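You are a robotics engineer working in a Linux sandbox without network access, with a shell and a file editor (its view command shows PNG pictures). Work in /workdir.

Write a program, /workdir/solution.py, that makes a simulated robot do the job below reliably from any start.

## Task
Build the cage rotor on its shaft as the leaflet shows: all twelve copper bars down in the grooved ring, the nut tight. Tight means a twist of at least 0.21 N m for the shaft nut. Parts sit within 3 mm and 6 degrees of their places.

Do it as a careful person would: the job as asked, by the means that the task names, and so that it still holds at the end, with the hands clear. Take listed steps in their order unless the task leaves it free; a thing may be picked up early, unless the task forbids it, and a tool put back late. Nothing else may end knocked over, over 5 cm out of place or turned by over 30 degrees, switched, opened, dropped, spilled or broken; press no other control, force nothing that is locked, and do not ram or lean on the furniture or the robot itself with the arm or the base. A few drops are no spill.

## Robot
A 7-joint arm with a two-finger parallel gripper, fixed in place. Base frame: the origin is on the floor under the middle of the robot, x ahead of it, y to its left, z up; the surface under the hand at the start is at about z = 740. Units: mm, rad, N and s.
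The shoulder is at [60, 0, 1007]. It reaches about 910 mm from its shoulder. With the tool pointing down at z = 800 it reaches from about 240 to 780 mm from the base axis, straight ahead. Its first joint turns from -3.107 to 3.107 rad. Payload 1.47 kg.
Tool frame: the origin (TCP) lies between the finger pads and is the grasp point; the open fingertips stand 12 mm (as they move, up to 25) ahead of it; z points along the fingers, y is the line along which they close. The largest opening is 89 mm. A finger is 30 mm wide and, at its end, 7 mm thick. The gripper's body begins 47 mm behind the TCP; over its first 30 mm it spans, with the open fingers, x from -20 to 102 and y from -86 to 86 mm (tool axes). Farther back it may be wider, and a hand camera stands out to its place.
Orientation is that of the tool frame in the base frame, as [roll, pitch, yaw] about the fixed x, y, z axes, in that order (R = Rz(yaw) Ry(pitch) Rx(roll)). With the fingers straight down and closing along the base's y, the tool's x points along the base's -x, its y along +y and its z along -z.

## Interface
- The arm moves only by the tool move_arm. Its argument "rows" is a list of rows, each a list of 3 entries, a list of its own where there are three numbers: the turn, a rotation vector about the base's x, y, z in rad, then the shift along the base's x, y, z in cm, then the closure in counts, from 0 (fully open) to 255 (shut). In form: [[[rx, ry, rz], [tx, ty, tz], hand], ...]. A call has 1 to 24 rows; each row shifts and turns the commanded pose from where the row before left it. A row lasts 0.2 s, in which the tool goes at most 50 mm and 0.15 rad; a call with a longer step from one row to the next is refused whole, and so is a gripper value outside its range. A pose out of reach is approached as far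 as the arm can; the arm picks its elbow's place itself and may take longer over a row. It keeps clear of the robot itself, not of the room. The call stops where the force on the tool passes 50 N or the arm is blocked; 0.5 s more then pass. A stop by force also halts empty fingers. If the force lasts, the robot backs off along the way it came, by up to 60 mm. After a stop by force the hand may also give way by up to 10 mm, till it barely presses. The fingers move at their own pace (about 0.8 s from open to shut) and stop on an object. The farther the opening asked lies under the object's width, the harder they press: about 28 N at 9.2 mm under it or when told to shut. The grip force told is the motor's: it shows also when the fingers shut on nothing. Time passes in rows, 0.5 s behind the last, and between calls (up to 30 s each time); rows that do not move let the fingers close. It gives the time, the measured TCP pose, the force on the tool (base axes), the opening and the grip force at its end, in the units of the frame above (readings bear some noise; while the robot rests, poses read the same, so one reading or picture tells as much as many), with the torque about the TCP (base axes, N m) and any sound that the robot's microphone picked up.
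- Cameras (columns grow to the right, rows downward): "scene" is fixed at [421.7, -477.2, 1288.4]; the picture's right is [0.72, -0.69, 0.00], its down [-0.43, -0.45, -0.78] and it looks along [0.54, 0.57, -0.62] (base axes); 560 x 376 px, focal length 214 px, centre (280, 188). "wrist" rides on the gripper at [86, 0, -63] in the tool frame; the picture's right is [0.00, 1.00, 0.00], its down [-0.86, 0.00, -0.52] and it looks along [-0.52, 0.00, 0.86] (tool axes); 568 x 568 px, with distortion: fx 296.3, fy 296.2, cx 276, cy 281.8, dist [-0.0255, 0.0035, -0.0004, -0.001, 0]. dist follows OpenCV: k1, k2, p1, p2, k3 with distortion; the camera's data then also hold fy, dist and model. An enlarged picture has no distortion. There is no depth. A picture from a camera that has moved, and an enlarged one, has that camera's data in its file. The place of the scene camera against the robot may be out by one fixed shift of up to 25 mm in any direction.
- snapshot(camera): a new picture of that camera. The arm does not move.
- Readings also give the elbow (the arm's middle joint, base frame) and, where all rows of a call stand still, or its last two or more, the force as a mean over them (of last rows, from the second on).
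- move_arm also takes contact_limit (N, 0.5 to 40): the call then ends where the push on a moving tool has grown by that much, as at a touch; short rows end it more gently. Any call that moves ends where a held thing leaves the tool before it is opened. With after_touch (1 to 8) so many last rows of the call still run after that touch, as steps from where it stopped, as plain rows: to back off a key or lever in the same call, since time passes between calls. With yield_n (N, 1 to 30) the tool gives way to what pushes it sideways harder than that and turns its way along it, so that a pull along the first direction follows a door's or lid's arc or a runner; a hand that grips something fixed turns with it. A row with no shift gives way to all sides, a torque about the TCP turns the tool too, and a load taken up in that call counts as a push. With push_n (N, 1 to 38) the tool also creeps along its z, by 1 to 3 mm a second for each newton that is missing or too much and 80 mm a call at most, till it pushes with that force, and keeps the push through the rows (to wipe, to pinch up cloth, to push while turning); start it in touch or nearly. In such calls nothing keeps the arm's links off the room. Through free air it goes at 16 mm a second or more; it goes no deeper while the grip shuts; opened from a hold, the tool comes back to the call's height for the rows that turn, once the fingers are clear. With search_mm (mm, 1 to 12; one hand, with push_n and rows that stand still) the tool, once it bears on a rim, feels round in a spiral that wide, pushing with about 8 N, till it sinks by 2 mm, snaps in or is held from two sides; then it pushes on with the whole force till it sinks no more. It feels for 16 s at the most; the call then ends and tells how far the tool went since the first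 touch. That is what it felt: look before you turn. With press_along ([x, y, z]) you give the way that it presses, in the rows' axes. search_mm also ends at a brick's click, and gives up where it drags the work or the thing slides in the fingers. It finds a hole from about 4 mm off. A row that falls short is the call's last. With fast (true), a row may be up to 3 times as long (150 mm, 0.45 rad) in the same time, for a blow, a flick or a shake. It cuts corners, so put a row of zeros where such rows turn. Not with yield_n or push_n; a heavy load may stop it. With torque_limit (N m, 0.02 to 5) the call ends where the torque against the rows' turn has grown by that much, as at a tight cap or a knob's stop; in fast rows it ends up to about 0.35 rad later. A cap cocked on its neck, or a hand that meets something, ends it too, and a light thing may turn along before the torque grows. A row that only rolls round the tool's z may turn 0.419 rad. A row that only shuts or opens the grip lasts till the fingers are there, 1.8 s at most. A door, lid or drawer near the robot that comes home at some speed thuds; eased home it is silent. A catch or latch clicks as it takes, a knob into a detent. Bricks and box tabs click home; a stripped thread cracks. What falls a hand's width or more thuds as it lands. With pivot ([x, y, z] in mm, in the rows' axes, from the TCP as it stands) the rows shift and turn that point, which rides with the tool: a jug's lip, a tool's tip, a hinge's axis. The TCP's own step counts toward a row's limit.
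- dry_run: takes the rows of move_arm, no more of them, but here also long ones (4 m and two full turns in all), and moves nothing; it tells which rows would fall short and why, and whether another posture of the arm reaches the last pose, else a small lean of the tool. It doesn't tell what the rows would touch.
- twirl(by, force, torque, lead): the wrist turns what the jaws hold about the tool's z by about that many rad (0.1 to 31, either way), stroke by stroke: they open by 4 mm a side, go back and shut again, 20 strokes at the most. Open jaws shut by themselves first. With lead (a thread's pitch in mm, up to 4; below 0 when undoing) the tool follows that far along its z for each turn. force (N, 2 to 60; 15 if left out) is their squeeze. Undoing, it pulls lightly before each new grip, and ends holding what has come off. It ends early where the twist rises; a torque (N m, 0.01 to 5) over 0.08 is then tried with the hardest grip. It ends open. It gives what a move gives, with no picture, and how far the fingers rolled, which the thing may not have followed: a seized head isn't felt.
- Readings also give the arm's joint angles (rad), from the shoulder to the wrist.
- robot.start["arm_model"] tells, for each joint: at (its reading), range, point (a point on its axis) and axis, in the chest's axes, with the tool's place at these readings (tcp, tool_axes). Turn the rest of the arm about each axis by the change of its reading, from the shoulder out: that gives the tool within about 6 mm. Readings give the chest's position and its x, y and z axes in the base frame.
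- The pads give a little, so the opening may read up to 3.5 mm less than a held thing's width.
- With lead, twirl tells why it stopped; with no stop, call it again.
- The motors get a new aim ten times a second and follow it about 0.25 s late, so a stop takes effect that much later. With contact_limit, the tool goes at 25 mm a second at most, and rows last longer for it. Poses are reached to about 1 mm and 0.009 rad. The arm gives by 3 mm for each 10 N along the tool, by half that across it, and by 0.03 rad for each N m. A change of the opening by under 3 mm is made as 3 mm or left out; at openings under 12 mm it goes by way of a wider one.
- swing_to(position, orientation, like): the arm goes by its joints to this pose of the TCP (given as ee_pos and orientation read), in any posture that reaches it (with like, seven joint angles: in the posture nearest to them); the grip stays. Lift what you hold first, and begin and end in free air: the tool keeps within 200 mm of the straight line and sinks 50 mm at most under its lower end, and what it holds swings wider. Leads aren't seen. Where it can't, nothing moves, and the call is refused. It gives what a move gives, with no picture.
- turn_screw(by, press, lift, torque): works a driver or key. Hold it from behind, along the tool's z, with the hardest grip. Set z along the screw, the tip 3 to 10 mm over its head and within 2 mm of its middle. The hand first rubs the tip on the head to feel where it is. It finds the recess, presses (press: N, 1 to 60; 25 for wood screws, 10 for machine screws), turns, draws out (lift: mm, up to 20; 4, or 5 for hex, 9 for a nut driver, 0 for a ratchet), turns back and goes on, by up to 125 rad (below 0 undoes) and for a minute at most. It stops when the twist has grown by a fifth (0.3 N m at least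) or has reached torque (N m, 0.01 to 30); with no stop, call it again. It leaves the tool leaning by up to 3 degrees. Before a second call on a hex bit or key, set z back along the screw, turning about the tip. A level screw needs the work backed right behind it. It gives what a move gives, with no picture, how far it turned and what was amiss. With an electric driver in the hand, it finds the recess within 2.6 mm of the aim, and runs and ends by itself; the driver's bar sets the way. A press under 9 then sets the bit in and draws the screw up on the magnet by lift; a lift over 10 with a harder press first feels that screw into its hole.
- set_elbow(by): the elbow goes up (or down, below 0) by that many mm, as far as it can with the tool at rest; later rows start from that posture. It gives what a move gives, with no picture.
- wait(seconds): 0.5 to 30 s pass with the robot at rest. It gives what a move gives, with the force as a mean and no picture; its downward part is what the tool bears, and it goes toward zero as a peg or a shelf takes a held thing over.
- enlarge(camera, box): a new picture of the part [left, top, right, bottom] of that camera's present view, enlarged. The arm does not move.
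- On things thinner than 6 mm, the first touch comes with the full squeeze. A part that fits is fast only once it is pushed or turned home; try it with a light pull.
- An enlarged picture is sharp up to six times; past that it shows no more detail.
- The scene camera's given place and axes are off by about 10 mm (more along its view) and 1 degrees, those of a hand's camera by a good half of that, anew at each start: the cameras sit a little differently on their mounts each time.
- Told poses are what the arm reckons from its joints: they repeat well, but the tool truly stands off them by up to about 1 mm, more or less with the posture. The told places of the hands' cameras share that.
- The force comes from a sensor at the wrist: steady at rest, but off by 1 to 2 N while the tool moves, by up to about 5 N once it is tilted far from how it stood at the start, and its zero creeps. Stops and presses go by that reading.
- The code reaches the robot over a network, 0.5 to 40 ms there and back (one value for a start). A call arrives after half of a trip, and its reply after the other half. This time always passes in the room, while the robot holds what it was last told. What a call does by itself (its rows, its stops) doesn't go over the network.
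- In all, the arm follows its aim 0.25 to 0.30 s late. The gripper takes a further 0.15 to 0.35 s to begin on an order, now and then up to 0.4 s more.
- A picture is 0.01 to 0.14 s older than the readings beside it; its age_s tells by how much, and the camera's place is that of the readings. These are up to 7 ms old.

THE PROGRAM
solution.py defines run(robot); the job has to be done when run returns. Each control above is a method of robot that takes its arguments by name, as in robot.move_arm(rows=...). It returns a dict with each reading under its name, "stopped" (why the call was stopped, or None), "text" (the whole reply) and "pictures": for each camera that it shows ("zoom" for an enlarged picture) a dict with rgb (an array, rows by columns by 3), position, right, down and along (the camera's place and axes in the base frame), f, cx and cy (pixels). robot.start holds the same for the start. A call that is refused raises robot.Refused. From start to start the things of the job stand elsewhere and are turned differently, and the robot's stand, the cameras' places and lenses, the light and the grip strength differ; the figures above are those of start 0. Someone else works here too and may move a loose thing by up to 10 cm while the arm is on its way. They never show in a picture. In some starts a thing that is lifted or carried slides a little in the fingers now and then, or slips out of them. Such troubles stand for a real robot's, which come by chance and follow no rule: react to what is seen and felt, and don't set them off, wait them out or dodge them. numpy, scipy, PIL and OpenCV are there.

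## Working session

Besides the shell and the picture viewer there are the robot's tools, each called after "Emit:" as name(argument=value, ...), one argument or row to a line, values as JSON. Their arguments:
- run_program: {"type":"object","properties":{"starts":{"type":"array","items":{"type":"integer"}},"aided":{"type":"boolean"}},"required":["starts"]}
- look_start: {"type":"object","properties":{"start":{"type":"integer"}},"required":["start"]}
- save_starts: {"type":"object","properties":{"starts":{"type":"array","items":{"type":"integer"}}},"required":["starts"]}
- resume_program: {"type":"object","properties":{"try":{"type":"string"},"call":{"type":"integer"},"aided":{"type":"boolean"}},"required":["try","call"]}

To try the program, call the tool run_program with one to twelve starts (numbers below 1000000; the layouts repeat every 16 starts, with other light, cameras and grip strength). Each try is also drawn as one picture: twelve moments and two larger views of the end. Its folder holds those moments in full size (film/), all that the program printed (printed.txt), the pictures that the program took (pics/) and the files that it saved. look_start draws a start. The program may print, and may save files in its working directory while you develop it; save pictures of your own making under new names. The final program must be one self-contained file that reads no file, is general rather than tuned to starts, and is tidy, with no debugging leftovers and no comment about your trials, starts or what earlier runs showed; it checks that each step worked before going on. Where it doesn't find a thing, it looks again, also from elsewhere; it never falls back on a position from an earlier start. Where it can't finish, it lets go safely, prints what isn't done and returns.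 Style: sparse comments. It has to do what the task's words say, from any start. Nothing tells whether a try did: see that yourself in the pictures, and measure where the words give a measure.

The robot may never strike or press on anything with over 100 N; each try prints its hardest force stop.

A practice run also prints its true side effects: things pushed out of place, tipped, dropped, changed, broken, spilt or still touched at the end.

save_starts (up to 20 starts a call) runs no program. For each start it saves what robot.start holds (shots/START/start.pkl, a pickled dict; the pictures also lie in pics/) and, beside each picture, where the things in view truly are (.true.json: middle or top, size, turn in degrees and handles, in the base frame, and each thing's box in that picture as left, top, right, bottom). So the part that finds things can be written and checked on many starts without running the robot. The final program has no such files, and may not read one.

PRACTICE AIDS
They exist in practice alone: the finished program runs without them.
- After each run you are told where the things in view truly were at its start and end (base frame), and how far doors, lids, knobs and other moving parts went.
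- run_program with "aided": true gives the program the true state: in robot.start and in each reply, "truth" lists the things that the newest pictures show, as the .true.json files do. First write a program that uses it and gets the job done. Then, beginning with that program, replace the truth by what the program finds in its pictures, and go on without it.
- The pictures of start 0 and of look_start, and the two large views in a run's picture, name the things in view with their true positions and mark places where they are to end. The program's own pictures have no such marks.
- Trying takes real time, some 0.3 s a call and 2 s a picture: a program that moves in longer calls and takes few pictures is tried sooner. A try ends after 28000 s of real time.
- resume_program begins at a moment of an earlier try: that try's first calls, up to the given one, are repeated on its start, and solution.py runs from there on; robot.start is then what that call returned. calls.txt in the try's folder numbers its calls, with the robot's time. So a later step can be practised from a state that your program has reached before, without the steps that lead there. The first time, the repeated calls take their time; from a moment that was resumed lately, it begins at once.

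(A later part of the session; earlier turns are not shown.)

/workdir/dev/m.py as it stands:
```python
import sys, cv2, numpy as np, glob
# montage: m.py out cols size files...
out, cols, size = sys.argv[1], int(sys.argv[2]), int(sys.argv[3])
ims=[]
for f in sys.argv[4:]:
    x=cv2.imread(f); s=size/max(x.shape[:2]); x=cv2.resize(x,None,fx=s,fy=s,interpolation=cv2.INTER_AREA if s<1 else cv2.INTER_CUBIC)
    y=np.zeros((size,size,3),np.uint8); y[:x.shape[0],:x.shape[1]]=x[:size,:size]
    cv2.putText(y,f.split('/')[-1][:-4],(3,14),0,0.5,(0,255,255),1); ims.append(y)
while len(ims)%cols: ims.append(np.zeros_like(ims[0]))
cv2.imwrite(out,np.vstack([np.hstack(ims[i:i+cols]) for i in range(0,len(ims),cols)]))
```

```bash
cd /workdir && sed -n '186,200p;340,430p' runs/023_start7/log.txt | cut -c1-220; cat dev/q1.py; cat dev/s.py
```

```text
  #128 pic drift [-0.58  0.69  0.38  0.01  0.37  0.25]
flat spacer collar [ 402.15 -492.87  748.51] [-0.15  0.01  0.51] 1.0
  #129 t231 mv [ 401.72 -492.18  769.23   -0.96    0.      0.  ] err [ 0.78 -0.62 -0.23] J [-0.4  0.8 -0.7  1.6  0.6  0.9 -0.4] F [0.3 0.  0.5] op 25.9 27.2
  #130 t232 mv [ 401.72 -492.18  799.23   -0.96    0.      0.  ] err [ 1.38 -0.52 -0.23] J [-0.4  0.8 -0.7  1.6  0.6  1.  -0.3] F [ 0.6  0.1 -0.1] op 25.9 27.6
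NASTY spacer collar rackside
  #131 t234 mv [ 588.43 -421.76  860.22   -0.67   -0.     -0.  ] err [ 1.27 -0.54  3.58] J [-0.3  0.9 -0.6  1.1  0.5  1.2 -0.2] F [ 0.1 -0.1  0.3] op 15.1 0.1 stopped in row 9: the held thing left the tool; the commanded
LOST the spacer collar has left the hand
  #132 t236 mv [ 589.7  -422.3   926.13   -0.68   -0.     -0.01] err [0.2  0.2  0.27] J [-0.4  0.9 -0.6  1.   0.5  1.4 -0.2] F [0.5 0.1 0.4] op 15.1 0.0
  #133 t238 mv [ 355.48 -238.94 1100.     -0.68   -0.39   -0.48] err [0.22 0.04 0.1 ] J [-0.1 -0.9 -0.4  2.6 -0.6  0.9  0.4] F [ 0.5 -1.   0.8] op 88.9 0.1
  #134 pic drift [-0.59  0.5  -0.17  0.55 -0.22  0.04]
  #135 pic drift [ 0.05 -0.05 -0.08  0.    0.05  0.05]
  #136 pic drift [-0.02 -0.08  0.11 -0.    0.02  0.02]
  #137 t240 mv [ 435.73  -56.79 1100.     -0.15   -0.09   -0.61] err [ 0.77 -0.21 -0.2 ] J [ 0.2 -0.8 -0.3  2.6 -0.4  0.8  0.3] F [ 0.7 -0.7  1.4] op 88.9 0.0
  #138 pic drift [-0.56 -0.29 -0.48 -0.21  0.08 -0.15]
  #139 pic drift [-0.01 -0.07 -0.1  -0.01  0.02  0.01]
  #257 pic drift [-0.76  0.92 -0.94 -0.31 -0.51  0.04]
  #258 t513 mv [776.49 -69.51 936.    -2.06  -0.02  -0.3 ] err [ 1.71 -0.69 -0.2 ] J [ 0.2  0.8 -0.5  1.2  0.4  1.   1.7] F [0.6 0.1 0.7] op 88.9 0.1
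  #259 pic drift [ 1.35  0.25 -0.29  0.18  0.03  0.52]
fallen spacer collar [809.99 -49.13 753.68] [ 0.94 -0.19  0.27] support 0.519 colour 0.3
  #260 t524 mv [701.52 235.63 943.02   1.24   0.03  -0.14] err [-0.82 -0.73 -0.32] J [ 0.3  0.7  0.1  1.2 -0.1  1.1 -0.8] F [0.6 0.1 0.4] op 88.9 0.0
  #261 t526 mv [672.9  349.97 945.75   2.48   0.05  -0.09] err [-0.6  -0.17 -0.05] J [ 0.4  0.9  0.3  0.8 -0.2  1.3 -1.9] F [0.4 0.3 0.4] op 88.9 0.0
  #262 pic drift [-0.6  -0.48  0.29  0.08 -0.53  0.82]
  #263 t530 mv [705.06 335.97 949.97   0.48   0.09  -0.18] err [-0.26 -0.57  0.53] J [ 0.5  0.8 -0.   0.9  0.   1.2 -0. ] F [0.4 0.5 0.5] op 88.9 0.0
  #264 pic drift [-1.31 -0.72  0.7   0.11 -0.24  0.38]
  #265 t534 mv [698.1  301.58 945.75  -1.52   0.05  -0.09] err [ 0.9   1.12 -0.05] J [ 0.6  0.9 -0.3  0.8  0.2  1.3  1.9] F [0.5 0.4 0.4] op 88.9 0.1
  #266 pic drift [ 0.44  1.78  0.18 -0.21 -0.03  0.3 ]
fallen spacer collar [794.09 528.65 753.51] [-0.01 -0.63 -0.78] support 0.218 colour 0.3
  #267 t542 mv [ 493.66  -74.44 1100.     -0.17   -0.1    -0.61] err [ 0.64 -0.66 -0.6 ] J [ 0.5 -0.7 -0.6  2.4 -0.6  0.8  0.5] F [ 0.8 -0.2  1.1] op 88.9 0.1
  #268 pic drift [-0.4  -0.58 -0.8   0.36  0.15  0.38]
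  #269 pic drift [-0.    0.02  0.1  -0.04 -0.01  0.01]
  #270 pic drift [ 0.11  0.01  0.1  -0.03 -0.02 -0.01]
  #271 t545 mv [ 396.53 -283.46 1100.     -0.7    -0.4    -0.47] err [ 0.87 -0.54  0.4 ] J [ 0.2 -0.8 -0.7  2.4 -0.8  0.9  0.6] F [ 0.6 -0.5  0.9] op 88.9 0.2
  #272 pic drift [ 0.06 -0.    0.42 -0.04  0.05  0.17]
  #273 pic drift [ 0.09  0.07 -0.1   0.02 -0.02  0.  ]
  #274 pic drift [-0.02  0.07 -0.    0.02 -0.01  0.01]
  #275 t547 mv [ 207.06 -414.7  1100.     -1.23   -0.58   -0.21] err [ 1.14 -0.7  -0.4 ] J [-0.2 -0.9 -0.8  2.4 -0.9  1.   0.7] F [ 0.2 -0.6  0.3] op 88.9 0.0
  #276 pic drift [ 0.27  0.06 -0.78  0.29 -0.45 -0.06]
  #277 pic drift [ 0.1  -0.01 -0.   -0.   -0.01  0.01]
  #278 pic drift [-0.01  0.09 -0.    0.   -0.01  0.01]
rack [ 545.19 -376.1   770.  ] {0, 2, 3, 4, 5, 6, 7, 8, 9, 10, 11} loose [('drill', [638.0, -293.5], 1.0), ('groov', [526.3, 37.8], 1.0), ('lamin', [658.8, 106.0], 0.94), ('lamin', [620.3, -101.6], 0.94), ('shaft', [595.
hunt spacer collar [[562.0, -458.0], [580.0, -429.0], [579.0, -429.0], [608.0, -414.0]]
  #279 t560 mv [ 571.12 -429.71  948.      1.26    0.      0.  ] err [ 0.38 -0.39 -0.7 ] J [ 2.  -1.1 -2.   0.9 -0.9  1.6 -1.6] F [ 0.6  0.5 -0.1] op 88.9 0.1
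  #280 pic drift [-0.2  -1.05 -0.37 -0.66  0.14  0.39]
UNWIND [1.951, -1.054, -1.951, 0.923, -0.937, 1.614, -1.609]
  #281 t561 mv [ 570.93 -430.76  973.18    1.25    0.      0.  ] err [0.57 0.96 0.32] J [ 2.  -1.  -2.   0.8 -0.9  1.7 -1.6] F [0.5 0.6 0.3] op 88.9 0.1
  #282 t564 mv [ 430.    0. 1100.    0.    0.    0.] err [0.3 1.1 0.1] J [ 1.  -0.5 -0.7  2.  -0.3  1.5  0.3] F [0.7 0.5 0.2] op 88.9 0.0
  #283 swing [ 430.4    0.2 1099.8    0.    -0.    -0. ] [0.007, -0.358, -0.003, 2.018, -0.003, 1.482, 0.002]
  #284 t569 mv [ 569.25 -464.93  950.     -0.74   -0.07   -0.07] err [-0.45 -0.17 -1.8 ] J [-0.6  0.8 -0.3  1.   0.3  1.3 -0.1] F [ 0.4  0.3 -0.1] op 88.9 0.1
  #285 pic drift [-1.32  0.27 -1.35 -0.01  0.41  0.23]
  #286 t573 mv [ 534.34 -470.    948.     -2.74    0.      0.  ] err [ 2.16 -1.3   1.8 ] J [-0.5  0.9 -0.6  0.9  0.5  1.5  1.8] F [0.3 0.5 0. ] op 88.9 0.0
  #287 pic drift [ 2.29 -0.81  1.9  -0.32 -0.29  0.3 ]
fallen spacer collar [ 557.91 -412.17  814.54] [ 0.97  0.01 -0.24] support 0.638 colour 0.997
grasp spacer collar 18.371 1.687 [ 544.44 -412.26  835.16    0.01    0.01   -0.91] 42
grasp spacer collar 18.371 1.687 [ 544.44 -412.26  835.16    0.01    0.01   -0.91] 42
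  #288 t582 mv [ 543.84 -416.77  890.14   -0.2     0.01   -0.84] err [-0.14  1.27 -0.84] J [-0.9  0.4  0.1  1.9  1.3  0.6 -1.7] F [1.1 0.1 1.5] op 42.1 0.1
  #289 t583 mv [ 544.44 -412.26  885.16    0.01    0.01   -0.91] err [-0.44  0.56 -0.86] J [-0.9  0.4  0.1  1.9  1.4  0.6 -2.1] F [ 0.8 -0.4  1.8] op 42.1 0.1
  #290 t587 mv [ 544.44 -412.26  835.16    0.01    0.01   -0.91] err [-0.24  0.26  8.04] J [-0.9  0.5  0.1  1.9  1.5  0.6 -2.2] F [ 0.8 -0.6  1.8] op 42.1 0.0 stopped in row 17: the force on the tool changed by as much a
  #291 pic drift [-1.36  0.31 -0.11  0.42 -0.63 -0.12]
LOST something is in the way of the spacer collar
  #292 t588 mv [ 543.08 -411.95  927.61    0.01    0.     -0.91] err [1.12 0.45 1.59] J [-0.9  0.3  0.1  1.9  1.3  0.6 -1.9] F [ 0.8 -0.5  1.7] op 42.1 0.0
UNWIND [-0.92, 0.34, 0.089, 1.943, 1.337, 0.625, -1.911]
  #293 t590 mv [ 543.08 -411.95  987.61    0.01    0.     -0.91] err [1.42 0.65 0.79] J [-0.9  0.2  0.1  1.9  1.2  0.7 -1.7] F [ 0.8 -0.5  1.8] op 88.9 0.0
  #294 t593 mv [ 430.    0. 1100.    0.   -0.    0.] err [ 1.  -0.1  0.6] J [-0.7 -0.4  0.6  2.   0.2  1.5 -0.2] F [ 0.2  0.2 -0.1] op 88.9 0.0
  #295 swing [ 430.6    0.5 1098.7    0.    -0.     0. ] [-0.005, -0.356, 0.005, 2.019, 0.0, 1.482, 0.002]
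  #296 t596 mv [ 412.89  140.95 1100.      0.38    0.23   -0.58] err [-0.69  0.25  1.1 ] J [ 0.2 -0.8  0.1  2.6  0.2  0.8 -0.1] F [0.9 0.3 1.5] op 88.9 0.0
  #297 pic drift [-1.56 -0.01  1.13 -0.31 -0.18  0.13]
  #298 pic drift [ 0.    0.01 -0.    0.    0.01 -0.  ]
  #299 pic drift [ 0.1   0.01  0.1  -0.    0.01  0.  ]
  #300 t599 mv [ 435.73  -56.79 1100.     -0.15   -0.09   -0.61] err [ 0.87 -1.21 -0.4 ] J [-0.2 -0.8  0.   2.6  0.   0.7 -0. ] F [ 0.6 -0.1  1.3] op 88.9 0.0
  #301 pic drift [-0.26 -1.15 -0.71  0.3  -0.05 -0.21]
  #302 pic drift [ 0.    0.07 -0.    0.01 -0.03 -0.  ]
  #303 pic drift [ 0.01  0.08 -0.    0.02 -0.01 -0.01]
  #304 t601 mv [ 355.48 -238.94 1100.     -0.68   -0.39   -0.48] err [1.32 0.34 0.6 ] J [-0.4 -0.8 -0.2  2.6 -0.3  0.8  0.2] F [ 0.6 -0.2  0.8] op 88.9 0.0
  #305 pic drift [ 0.52  0.8   0.49  0.15  0.26 -0.1 ]
  #306 pic drift [-0.02 -0.02  0.    0.01 -0.02  0.02]
  #307 pic drift [-0.02  0.08 -0.1   0.01 -0.02  0.02]
rack [ 545.19 -375.04  770.  ] {0, 2, 3, 4, 5, 6, 7, 8, 9, 10, 11} loose [('groov', [525.7, 38.5], 1.0), ('drill', [637.9, -293.6], 1.0), ('lamin', [462.5, 180.6], 0.96), ('lamin', [658.7, 105.5], 0.96), ('lamin', [619.9
hunt spacer collar [[841.0, -45.0], [570.0, -469.0], [586.0, -436.0], [587.0, -437.0]]
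  #308 t617 mv [790.78 -14.56 941.53   1.94  -0.01  -0.2 ] err [1.72 1.06 1.17] J [-0.   0.9  0.   0.9 -0.   1.2 -2. ] F [0.4 0.4 0.7] op 88.9 0.0
  #309 pic drift [ 1.56  0.33  1.23 -0.21  0.16  0.17]
  #310 t621 mv [790.94 -41.9  943.89  -0.06  -0.02  -0.4 ] err [ 0.36  0.8  -0.09] J [ 0.2  0.7 -0.3  1.3  0.3  0.8 -0.2] F [0.6 0.2 0.8] op 88.9 0.1
  #311 pic drift [-0.72  0.96 -0.3  -0.33  0.12  0.5 ]
  #312 t625 mv [768.63 -67.94 936.    -2.06  -0.02  -0.3 ] err [ 1.27 -0.16  0.2 ] J [ 0.4  0.8 -0.7  1.3  0.6  1.   1.7] F [0.4 0.5 0.9] op 88.9 0.1
  #313 pic drift [ 1.08  0.75  0.19  0.34 -0.29  0.59]
fallen spacer collar [818.57 -35.25 752.31] [0.16 0.99 0.02] support 0.374 colour 0.898
  #314 t636 mv [ 586.87 -425.36  947.53    1.12   -0.     -0.01] err [ 1.23 -0.14  0.67] J [-0.6  0.8 -0.2  0.9  0.2  1.4 -1.9] F [0.4 0.5 0.3] op 88.9 0.1
  #315 t637 mv [ 579.25 -440.29  948.      1.26    0.      0.  ] err [ 0.15 -0.81  0.5 ] J [-0.6  0.9 -0.2  0.8  0.2  1.5 -2. ] F [0.3 0.6 0.3] op 88.9 0.2
  #316 pic drift [-0.4  -1.53  0.81  0.07  0.21  0.55]
  #317 t641 mv [ 577.26 -475.51  950.     -0.74   -0.07   -0.07] err [1.04 1.51 0.4 ] J [-0.5  0.9 -0.5  0.9  0.4  1.4 -0.1] F [0.3 0.4 0.1] op 88.9 0.0
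  #318 pic drift [-0.18  1.81  0.48 -0.14 -0.06  0.55]
  #319 t645 mv [ 542.33 -480.45  948.     -2.74    0.      0.  ] err [ 1.57 -1.05 -1.1 ] J [-0.5  1.  -0.8  0.8  0.6  1.5  1.8] F [0.4 0.6 0.1] op 88.9 0.1
  #320 pic drift [ 1.69 -0.4  -0.99  0.39  0.26  0.27]
fallen spacer collar [ 558.01 -415.85  815.19] [-0.94 -0.15  0.31] support 0.654 colour 0.796
grasp spacer collar 16.541 5.193 [ 546.84 -417.67  836.74    0.16    0.13   -0.79] 34
grasp spacer collar 16.541 5.193 [ 546.84 -417.67  836.74    0.16    0.13   -0.79] 34
  #321 t654 mv [ 546.63 -422.53  891.37   -0.06    0.12   -0.73] err [ 0.17 -0.57  0.33] J [-0.7  0.5 -0.2  1.8  1.1  0.8 -1.6] F [0.6 0.  1.4] op 34.6 0.1
  #322 t655 mv [ 546.84 -417.67  886.74    0.16    0.13   -0.79] err [ 0.06 -0.63  0.36] J [-0.8  0.5 -0.1  1.8  1.2  0.8 -1.9] F [ 0.6 -0.1  1.6] op 33.8 0.0
  #323 t659 mv [ 546.84 -417.67  836.74    0.16    0.13   -0.79] err [-0.34 -1.03  9.26] J [-0.8  0.6 -0.1  1.8  1.3  0.8 -2. ] F [ 0.5 -0.1  1.7] op 34.6 0.1 stopped in row 16: the force on the tool changed by as much a
  #324 pic drift [-1.3  -1.29 -0.23 -0.46  0.34  0.05]
LOST something is in the way of the spacer collar
  #325 t660 mv [ 545.54 -418.96  928.86    0.16    0.13   -0.79] err [1.06 0.26 1.14] J [-0.7  0.4 -0.2  1.8  1.1  0.8 -1.8] F [ 0.9 -0.3  1.5] op 33.8 0.0
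  #326 t664 mv [ 355.48 -238.94 1100.     -0.68   -0.39   -0.48] err [1.22 0.94 1.  ] J [-1.4 -1.   0.5  2.5  0.7  1.  -0.6] F [ 0.2 -0.3  0.8] op 88.9 0.0
  #327 pic drift [ 0.15  1.02  0.89  0.43 -0.16 -0.15]
  #328 pic drift [-0.03 -0.06 -0.09  0.    0.04  0.02]
  #329 pic drift [ 0.09 -0.11  0.1   0.03  0.01 -0.01]
  #330 t666 mv [ 435.73  -56.79 1100.     -0.15   -0.09   -0.61] err [ 0.57  0.19 -0.8 ] J [-1.3 -1.2  0.7  2.5  1.   1.3 -0.8] F [0.6 0.1 1.3] op 88.9 0.1
from s import *
import sys,subprocess
run=sys.argv[1]; b=bycall(run)
subprocess.run(['python3','m.py','/tmp/q1.png',sys.argv[2],sys.argv[3],*[b[int(n)] for n in sys.argv[4:]]])
from off import *
import pickle,re
def state(run):
    f=sorted(glob.glob(f'/workdir/runs/{run}/state_*.pkl'),key=lambda f:int(f[:-4].split('_')[-1]))[1]
    st=pickle.load(open(f,'rb')); return st['arm'][2]['camera'],st['arm'][2]['mount'],st['bench'][2]['fixture'][:3,3]*[1,1,0],st['holes']
def opening_at(run,n):
    L=open(f'/workdir/runs/{run}/log.txt').read(); m=re.findall(r' op ([\d.]+)',L[:L.index(f'#{n} pic')]); return float(m[-1]) if m else 88.8
def view(run,n):
    cam,m,_,_=state(run); v=View(pic(bycall(run)[n]),m); v.tool=v.told@inverse(cam); v.opening=opening_at(run,n); return v
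if __name__=='__main__':
  for run,grip,aside in (('008_start0',14,5),('010_start1',19,7),('010_start2',19,7)):
    L=open(f'/workdir/runs/{run}/log.txt').read().split('\n')
    ns=[int(re.search(r'#(\d+)',L[i-1]).group(1)) for i,l in enumerate(L) if l.startswith(('bar in hand','in hand copper'))]
    held=frame([-aside,0,finger_tip(6)-grip+37],np.diag([1.,-1,-1]))
    for n in ns[::1 if run=='010_start1' else 3]:
        v=view(run,n); t=time.time(); s=fit_held(v,BAR,held); c=inverse(v.tool)@s.pose
        print(run,n,round(s.score,2),carry(c,37*Z)-carry(held,37*Z),carry(c,-37*Z)-carry(held,-37*Z),round(time.time()-t,1))
  run='010_start11'; v=view(run,42); shaft=state(run)[2]
  t=time.time(); s=fit_on_shaft(v,GROOVED,upright(shaft+789*Z),107); print(s.score,s.place,np.degrees(tilt_of(s.pose)),time.time()-t)
  run='008_start0'; shaft,holes=state(run)[2:]
  for n,kind,seat in ((41,GROOVED,784),(59,PACK,794),(131,PACK,836),(334,DRILLED,850),(361,COLLAR,850),(41,PACK,794),(59,PACK,808),(104,PACK,836),(317,DRILLED,850),(334,COLLAR,850),(361,NUT,875)):
    v=view(run,n); w=upright(shaft+(seat+kind.height/2)*Z,holes); out=[]
    for reach in (3,SHAFT_TOP-seat):
        t=time.time(); s=fit_on_shaft(v,kind,w,reach); out+=[round(s.score,2),s.place-w[:3,3],round(time.time()-t,1)]
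    print(n,kind.name,*out)
```

```bash
cd /workdir/dev && python3 q1.py 023_start7 3 500 859 884 886 894 900 849 2>&1 | tail -1; python3 q1.py 023_start7 3 500 859 884 886 894 900 851; sed -n 1,330p ../src/c_find.py
```

```text
KeyError: 849
# ---------------------------------------------------------------- shapes
# A shape maps the eye's place, in the thing's own frame, to the curves seen from there.
# A curve is an array of points with their tangents.

def circle(radius, z, centre=(0, 0), count=48):
    a = (np.arange(count) + 0.5) * 2 * np.pi / count
    return np.c_[centre[0] + radius * np.cos(a), centre[1] + radius * np.sin(a), np.full(count, z),
                 -np.sin(a), np.cos(a), np.zeros(count)]


def line(a, b, count=16):
    a, b = np.array(a, float), np.array(b, float)
    return np.c_[np.linspace(a, b, count), np.tile((b - a) / norm(b - a), (count, 1))]


def rectangle(half_x, half_y, z):
    sides = [line([s * half_x, -0.85 * half_y, z], [s * half_x, 0.85 * half_y, z]) for s in (-1, 1)]
    return np.vstack(sides + [line([-0.85 * half_x, s * half_y, z], [0.85 * half_x, s * half_y, z]) for s in (-1, 1)])


def flanks(radius, low, high, eye, centre=(0, 0), count=8):
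    """The two lines that bound a cylinder as the eye sees it."""
    toward = eye[:2] - centre
    spread = np.arccos(min(1.0, radius / max(norm(toward), 1e-6)))
    feet = [np.r_[centre, 0] + radius * heading(bearing(toward) + s * spread) for s in (-1, 1)]
    return np.vstack([line(foot + low * Z, foot + high * Z, count) for foot in feet])


def facing(curve, eye):
    return curve[((eye - curve[:, :3])[:, :2] * curve[:, :2]).sum(1) > 0]


def unhidden(curve, eye, radius, low, high):
    """Drops the points that a cylinder on the z axis hides."""
    rays = curve[:, None, :3] + (eye - curve[:, None, :3]) * np.linspace(0.01, 0.9, 80)[:, None]
    within = (np.hypot(rays[..., 0], rays[..., 1]) < radius) & (rays[..., 2] > low) & (rays[..., 2] < high)
    return curve[~within.any(1)]


def part_shape(kind):
    """A ring about its middle; the keyway lies along x and the groove opens toward z."""
    def curves(eye):
        side = 1 if eye[2] > 0 else -1
        face = side * (kind.height / 2 - 0.8)
        found = [circle(kind.radius, face, count=72), circle(kind.bore, face)]
        if kind.hole:
            found.append(np.vstack([circle(kind.hole, face, HOLE_CIRCLE * heading(a)[:2], 12) for a in HOLE_ANGLES]))
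        if kind is GROOVED and side > 0:
            found += [circle(26.4, face), circle(18.6, face)]
        if norm(eye[:2]) > kind.radius + 0.25 * abs(eye[2]):
            found.append(np.vstack([facing(circle(kind.radius, -face), eye), flanks(kind.radius, -face, face, eye, count=4)]))
        return found
    return curves


def on_shaft(shape, pose):
    """The shape of a part at this pose, less what the shaft hides."""
    top = SHAFT_TOP - pose[2, 3]
    return lambda eye: [unhidden(curve, eye, 9.5, 0, top) for curve in shape(eye)]


def fixture_shape(eye):
    """About the foot of the shaft's axis, on the table."""
    lower = [circle(15.5, 52.9), circle(33, 42.6, count=72), rectangle(55, 65, 10.8)]
    for radius, low, high in ((10.5, 54, 141), (7, 141, 151), (32.5, 12, 42)):
        lower = [unhidden(curve, eye, radius, low, high) for curve in lower]
    return [circle(4.5, 151.1, count=32), circle(6, 149.6, count=32), *lower]


def key_shape(eye):
    """The key's outer edges and its foot, for a key along x."""
    edges = [line([10.3, y, 58], [10.3, y, 107], 24) for y in (-2, 2)]
    return [unhidden(curve, eye, 8.3, 54, 141) for curve in edges]


def rack_shape(eye):
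    """About the middle of its top."""
    holes = np.vstack([circle(4, 0, hole[:2], 10) for hole in RACK_HOLES])
    return [rectangle(*RACK_HALF, -0.7), holes]


def standing_bar_shape(length):
    """The top of a bar that stands out by that length."""
    return lambda eye: [flanks(3, 38 - length, 35, eye, count=20), circle(2, 37, count=24), circle(3, 36, count=32)]


# ---------------------------------------------------------------- fitting

SLIDE, SLIDE_TURN, MOVE, MOVE_TURN, ANY = [0, 1], [0, 1, 5], [0, 1, 2], [0, 1, 2, 5], [0, 1, 2, 3, 4, 5]


def curves_at(view, shape, pose):
    return [curve for curve in shape(carry(inverse(pose), view.eye)) if len(curve)] or [circle(1, 0)]


def placed(curve, pose):
    return carry(pose, curve[:, :3]), curve[:, 3:] @ pose[:3, :3].T


def grid(*spans, axes=np.eye(3)):
    """All twists with the given (index, reach, step) spans along the axes."""
    values = [[0.0]] * 6
    for index, reach, step in spans:
        values[index] = np.arange(-reach, reach + step / 2, step)
    return np.array(list(itertools.product(*values))) @ np.kron(np.eye(2), axes).T


def search(view, shape, pose, twists, blur):
    """The best of the poses that the twists give, judged on edges blurred by so many mm."""
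    field = cv2.GaussianBlur(view.field, (0, 0), max(0.8, blur * view.scale(pose[:3, 3])))
    curves = curves_at(view, shape, pose)
    shares = np.concatenate([np.full(len(curve), 1 / len(curve)) for curve in curves])
    points, tangents = placed(np.vstack(curves), frame(np.zeros(3), pose[:3, :3]))
    scores = []
    for batch in np.array_split(twists, len(twists) // 500 + 1):
        turns = rotation(batch[:, 3:]).transpose(0, 2, 1)
        moved = points @ turns + (pose[:3, 3] + batch[:, :3])[:, None]
        scores.append(view.agreement(moved, tangents @ turns, field) @ shares)
    return nudged(pose, twists[np.concatenate(scores).argmax()])


def spreads(view, pose, start):
    """Search widths in pixels, from start mm down to about a pixel."""
    widest = max(1.5, start * view.scale(pose[:3, 3]))
    return np.r_[np.geomspace(widest, 1.3, 10), 1.3, 1.3]


def refine(view, shape, pose, free, start=1.0, axes=np.eye(3)):
    """Draws the shape onto the edges; free lists the shifts and turns, along axes, that may change."""
    basis = np.kron(np.eye(2), axes)[:, free]
    damping = np.diag(np.array([0.05, 0.05, 0.05, 20, 20, 20])[free])
    for spread in spreads(view, pose, start):
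        points, tangents = placed(np.vstack(curves_at(view, shape, pose)), pose)
        slope, offset, weight = view.edge_offsets(points, tangents, spread)
        rows = np.c_[slope, np.cross(points - pose[:3, 3], slope)] @ basis
        step = np.linalg.solve(rows.T * weight @ rows + damping, rows.T * weight @ offset)
        pose = nudged(pose, basis @ step * 1.3)
    return pose


def support(view, shape, pose):
    """For each curve, the share of it that runs along an edge."""
    shares = []
    for curve in curves_at(view, shape, pose):
        points, tangents = placed(curve, pose)
        pixels, normal = view.normals(points, tangents)
        slack = max(1.0, 0.25 * view.scale(pose[:3, 3]))
        double = np.c_[normal[:, 0] ** 2 - normal[:, 1] ** 2, 2 * normal[:, 0] * normal[:, 1]]
        near = [(sample(view.field, pixels + s * slack * normal) * double).sum(1) for s in (-1, 0, 1)]
        shares.append(np.mean((np.max(near, axis=0) > 0.45) & view.inside(pixels)))
    return np.array(shares)


def calibrate(views, fixture):
    """Finds the fixture's pose and the camera's true seat on the hand from several views."""
    mount, sights = views[0].mount, []
    for view in views:
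        pose = search(view, fixture_shape, fixture, grid((0, 30, 3), (1, 30, 3), (2, 24, 4)), 2.0)
        pose = search(view, fixture_shape, pose, grid((0, 3, 1), (1, 3, 1), (2, 6, 1.5)), 0.7)
        pose = refine(view, fixture_shape, pose, MOVE_TURN, 1.5)
        pose = refine(view, fixture_shape, pose, ANY, 0.6)
        log('sight', pose[:3, 3], support(view, fixture_shape, pose))  #D
        if support(view, fixture_shape, pose).mean() > 0.6:
            points, tangents = placed(np.vstack(curves_at(view, fixture_shape, pose)), pose)
            sights.append((view, carry(inverse(pose), points), *view.normals(points, tangents)))
    if len(sights) < 4:
        return None
    for _ in range(6):
        rows, errors = [], []
        for view, local, pixels, normal in sights:
            points, axes = carry(fixture, local), view.pose[:3, :3]
            now = view.project(points)
            slope = np.stack([((view.project(points + 0.01 * a) - now) * normal).sum(1) / 0.01 for a in (X, Y, Z)], 1)
            rows.append(np.c_[-slope @ axes, -np.cross(points - view.eye, slope) @ axes,
                              slope[:, :2], np.cross(points - fixture[:3, 3], slope)[:, 2]])
            errors.append(((pixels - now) * normal).sum(1))
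        step = np.linalg.lstsq(np.vstack(rows), np.concatenate(errors), rcond=None)[0]
        mount += step[:6]
        fixture = nudged(fixture, np.r_[step[6:8], 0, 0, 0, step[8]])
    log('mount', mount[:3], mount[3:] * 100, 'fixture', fixture[:3, 3], bearing(fixture[:, 0]), 'rms', [round(float(np.std(e)), 2) for e in errors])  #D
    return fixture if np.std(np.concatenate(errors)) < 3 else None


def key_bearing(views, fixture):
    """The direction in which the dark key stands out from the shaft."""
    def darkness(angle):
        pose, found = upright(fixture[:3, 3], angle), []
        for view in views:
            if heading(angle) @ (view.eye - fixture[:3, 3]) > 35:
                edges = np.mean([view.agreement(*placed(c, pose)).mean() for c in curves_at(view, key_shape, pose)])
                face = view.colour(placed(line([10.3, 0, 58], [10.3, 0, 107]), pose)[0])
                found.append(edges - np.median(face[:, 2]) / np.median(view.rgb[..., 2]))
        return np.mean(found) if found else -9
    angles = np.radians(np.arange(0, 360, 3.0))
    best = angles[np.argmax([darkness(a) for a in angles])]
    log('key', np.sort([darkness(a) for a in angles])[::-1][:12])  #D
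    angles = best + np.radians(np.arange(-3, 3.1, 0.5))
    return wrap(angles[np.argmax([darkness(a) for a in angles])])


# ---------------------------------------------------------------- finding

@dataclass(eq=False)
class Thing:
    kind: Kind
    pose: np.ndarray
    score: float = 0.0
    fallen: bool = False

    @property
    def place(self):
        return self.pose[:3, 3]


def redness(rgb):
    return (rgb[..., 0] - rgb[..., 2]) / (rgb[..., 0] + rgb[..., 2] + 20)


def depth_in(mask):
    return cv2.distanceTransform(mask.astype(np.uint8), cv2.DIST_L2, 5)


def copper_in(view):
    """Copper is warm in hue; on the rack it is also redder than the wood and lighter than the holes."""
    rgb = cv2.GaussianBlur(view.rgb, (0, 0), 1.0)
    hue, scale = redness(rgb), view.scale(view.on_plane(np.divide(rgb.shape[1::-1], 2), TABLE)[0])
    wood = depth_in(cv2.morphologyEx((hue > 0.19).astype(np.uint8), cv2.MORPH_CLOSE, np.ones((5, 5)))) > 17 * scale
    if not wood.any():
        return hue > 0.1
    red, green, _ = (rgb / np.median(rgb[wood], axis=0)).transpose(2, 0, 1)
    return (hue > 0.1) & ((depth_in(~wood) > 25 * scale) | (green < 0.84 * red) & (red > 0.4))


def round_places(view, z):
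    """Places on the plane z where the picture shows a circle of a part's size."""
    plan, valid, origin = view.plan(z)
    field = edge_field(cv2.GaussianBlur(np.sqrt(plan + 4), (0, 0), 0.6))[0] * valid[..., None]
    y, x = np.mgrid[-33:34, -33:34]
    radius, double, places = np.hypot(x, y), 2 * np.arctan2(y, x), []
    for radii, kinds in (((28.7,), (PACK, DRILLED, GROOVED)), ((13.5, 8), (NUT, COLLAR))):
        ring = sum(np.exp(-(radius - r) ** 2 / 1.5) / r for r in radii)
        score = sum(cv2.filter2D(field[..., i].astype(np.float32), -1, (ring * wave(double) / ring.sum()).astype(np.float32))
                    for i, wave in enumerate((np.cos, np.sin)))
        peaks = np.argwhere((score > 0.33) & (score == cv2.dilate(score, np.ones((25, 25)))))
        peaks = sorted(peaks, key=lambda peak: -score[tuple(peak)])[:10]
        places += [(np.r_[origin + peak[::-1], z], kinds) for peak in peaks]
    return places


def face_colour(view, kind, pose):
    side = np.sign(carry(inverse(pose), view.eye)[2])
    radius = {PACK: 15, DRILLED: 27.5, GROOVED: 22.5}.get(kind, (kind.radius + kind.bore) / 2)
    return np.median(view.colour(placed(circle(radius, side * kind.height / 2), pose)[0]), axis=0)


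def judged(view, kind, pose, shape=None):
    """The part with a score for how well the picture bears it out."""
    shares = support(view, shape or part_shape(kind), pose)
    score = shares[:4 if kind is GROOVED else 3 if kind.hole else 2]
    if (redness(face_colour(view, kind, pose)) > 0.22) != kind.copper:
        score = score * 0.5
    return Thing(kind, pose, float(score.mean() + score.min()) / 2)


def keyway_marks(view, pose):
    """For each hole of a pack, how clearly the face beside the bore shows the keyway's unevenness and outline."""
    z = PACK.height / 2
    patch = np.array([[r, y, z] for r in np.arange(9.7, 11.8, 0.25) for y in np.arange(-2.5, 2.6, 0.25)])
    sides = [line([9, y, z - 0.7], [10.6, y, z - 0.7], 8) for y in (-2.3, 2.3)]
    outline = np.vstack([*sides, line([10.6, -2.3, z - 0.7], [10.6, 2.3, z - 0.7])])
    uneven, edges = [], []
    for turned in (pose @ upright([0, 0, 0], angle) for angle in HOLE_ANGLES):
        tones = sample(view.tones, view.project(carry(turned, patch)))
        uneven.append(np.linalg.norm(tones - np.median(tones, axis=0), axis=1).mean())
        edges.append(view.agreement(*placed(outline, turned)).mean())
    return np.log(uneven / np.median(uneven)) + 4 * np.array(edges)


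def fit_flat(view, kind, place, reach=2.0):
    """Fits a part that lies flat near the place."""
    shape, pose = part_shape(kind), upright(place)
    spans = [(0, reach, 1), (1, reach, 1)] + ([(5, np.pi / 12, np.pi / 60)] if kind.hole else [])
    pose = search(view, shape, pose, grid(*spans), 0.6)
    return judged(view, kind, refine(view, shape, pose, SLIDE_TURN if kind.hole else SLIDE, 0.7))


def level_axes(tool):
    """Upright axes whose y is the line along which the fingers close."""
    return rotation((bearing(tool[:, 1]) - np.pi / 2) * Z)


def fit_held_ring(view, kind, held, threaded):
    """Fits a ring that should be at that pose in the tool's frame; slides are assumed only as far as needed."""
    expected, axes = view.tool @ held, level_axes(view.tool)
    shape, best = on_shaft(part_shape(kind), expected) if threaded else part_shape(kind), Thing(kind, expected, -1)
    usual = ANY if kind.hole else ANY[:5] if kind is GROOVED else [1, 2]
    for more, spans in (([], []), ([4], [(2, 16, 1), (4, 0.5, 0.025)]), ([0, 4], [(0, 12, 1.5), (2, 15, 1.5), (4, 0.5, 0.05)])):
        pose = search(view, shape, expected, grid(*spans, axes=axes), 0.7)
        for start in (1.0, 0.4):
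            pose = refine(view, shape, pose, sorted({*usual, *more}), start, axes)
        shares = support(view, shape, pose)[:3]
        score = (shares.mean() + shares.min()) / 2
        if DEBUG: log('   held', more, shares, (inverse(view.tool) @ pose)[:3, 3] - held[:3, 3])  #D
        if score > best.score + 0.08:
            best = Thing(kind, pose, score)
        if best.score > 0.8:
            break
    return best


def foot_in_sight(view, pose):
    """The point on the held bar's line that the camera sees where its foot is, and how clear that end is."""
    heights, window = np.arange(-80, 15, 0.2), np.r_[np.ones(40), -np.ones(40)] / 40
    front = bearing(carry(inverse(pose), view.eye))
    lines = [3 * heading(front + aside) + np.outer(heights, Z) for aside in (-0.5, 0, 0.5)]
    copper = np.clip(5 * redness(view.colour(carry(pose, lines))).max(0) - 0.5, 0, 1)
    contrast = np.convolve(copper, window, 'valid')
    return carry(pose, (heights[contrast.argmax() + 40] - 0.3) * Z), contrast.max()


def swung_to(foot, pose, tool):
    """The held bar with its foot at that place, as it still passes between the pads."""
    grip = carry(pose, carry(inverse(pose) @ tool, 14 * Z)[2] * Z)
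    axes = rotation(swing(pose[:3, 2], grip - foot)) @ pose[:3, :3]
    return frame(foot + 37 * axes[:, 2], axes)


def fit_held_bar(view, held):
    """The end of the copper gives the line of sight to the foot; the top shows how far along it the foot is."""
    expected, axes = view.tool @ held, view.tool[:3, :3]
```

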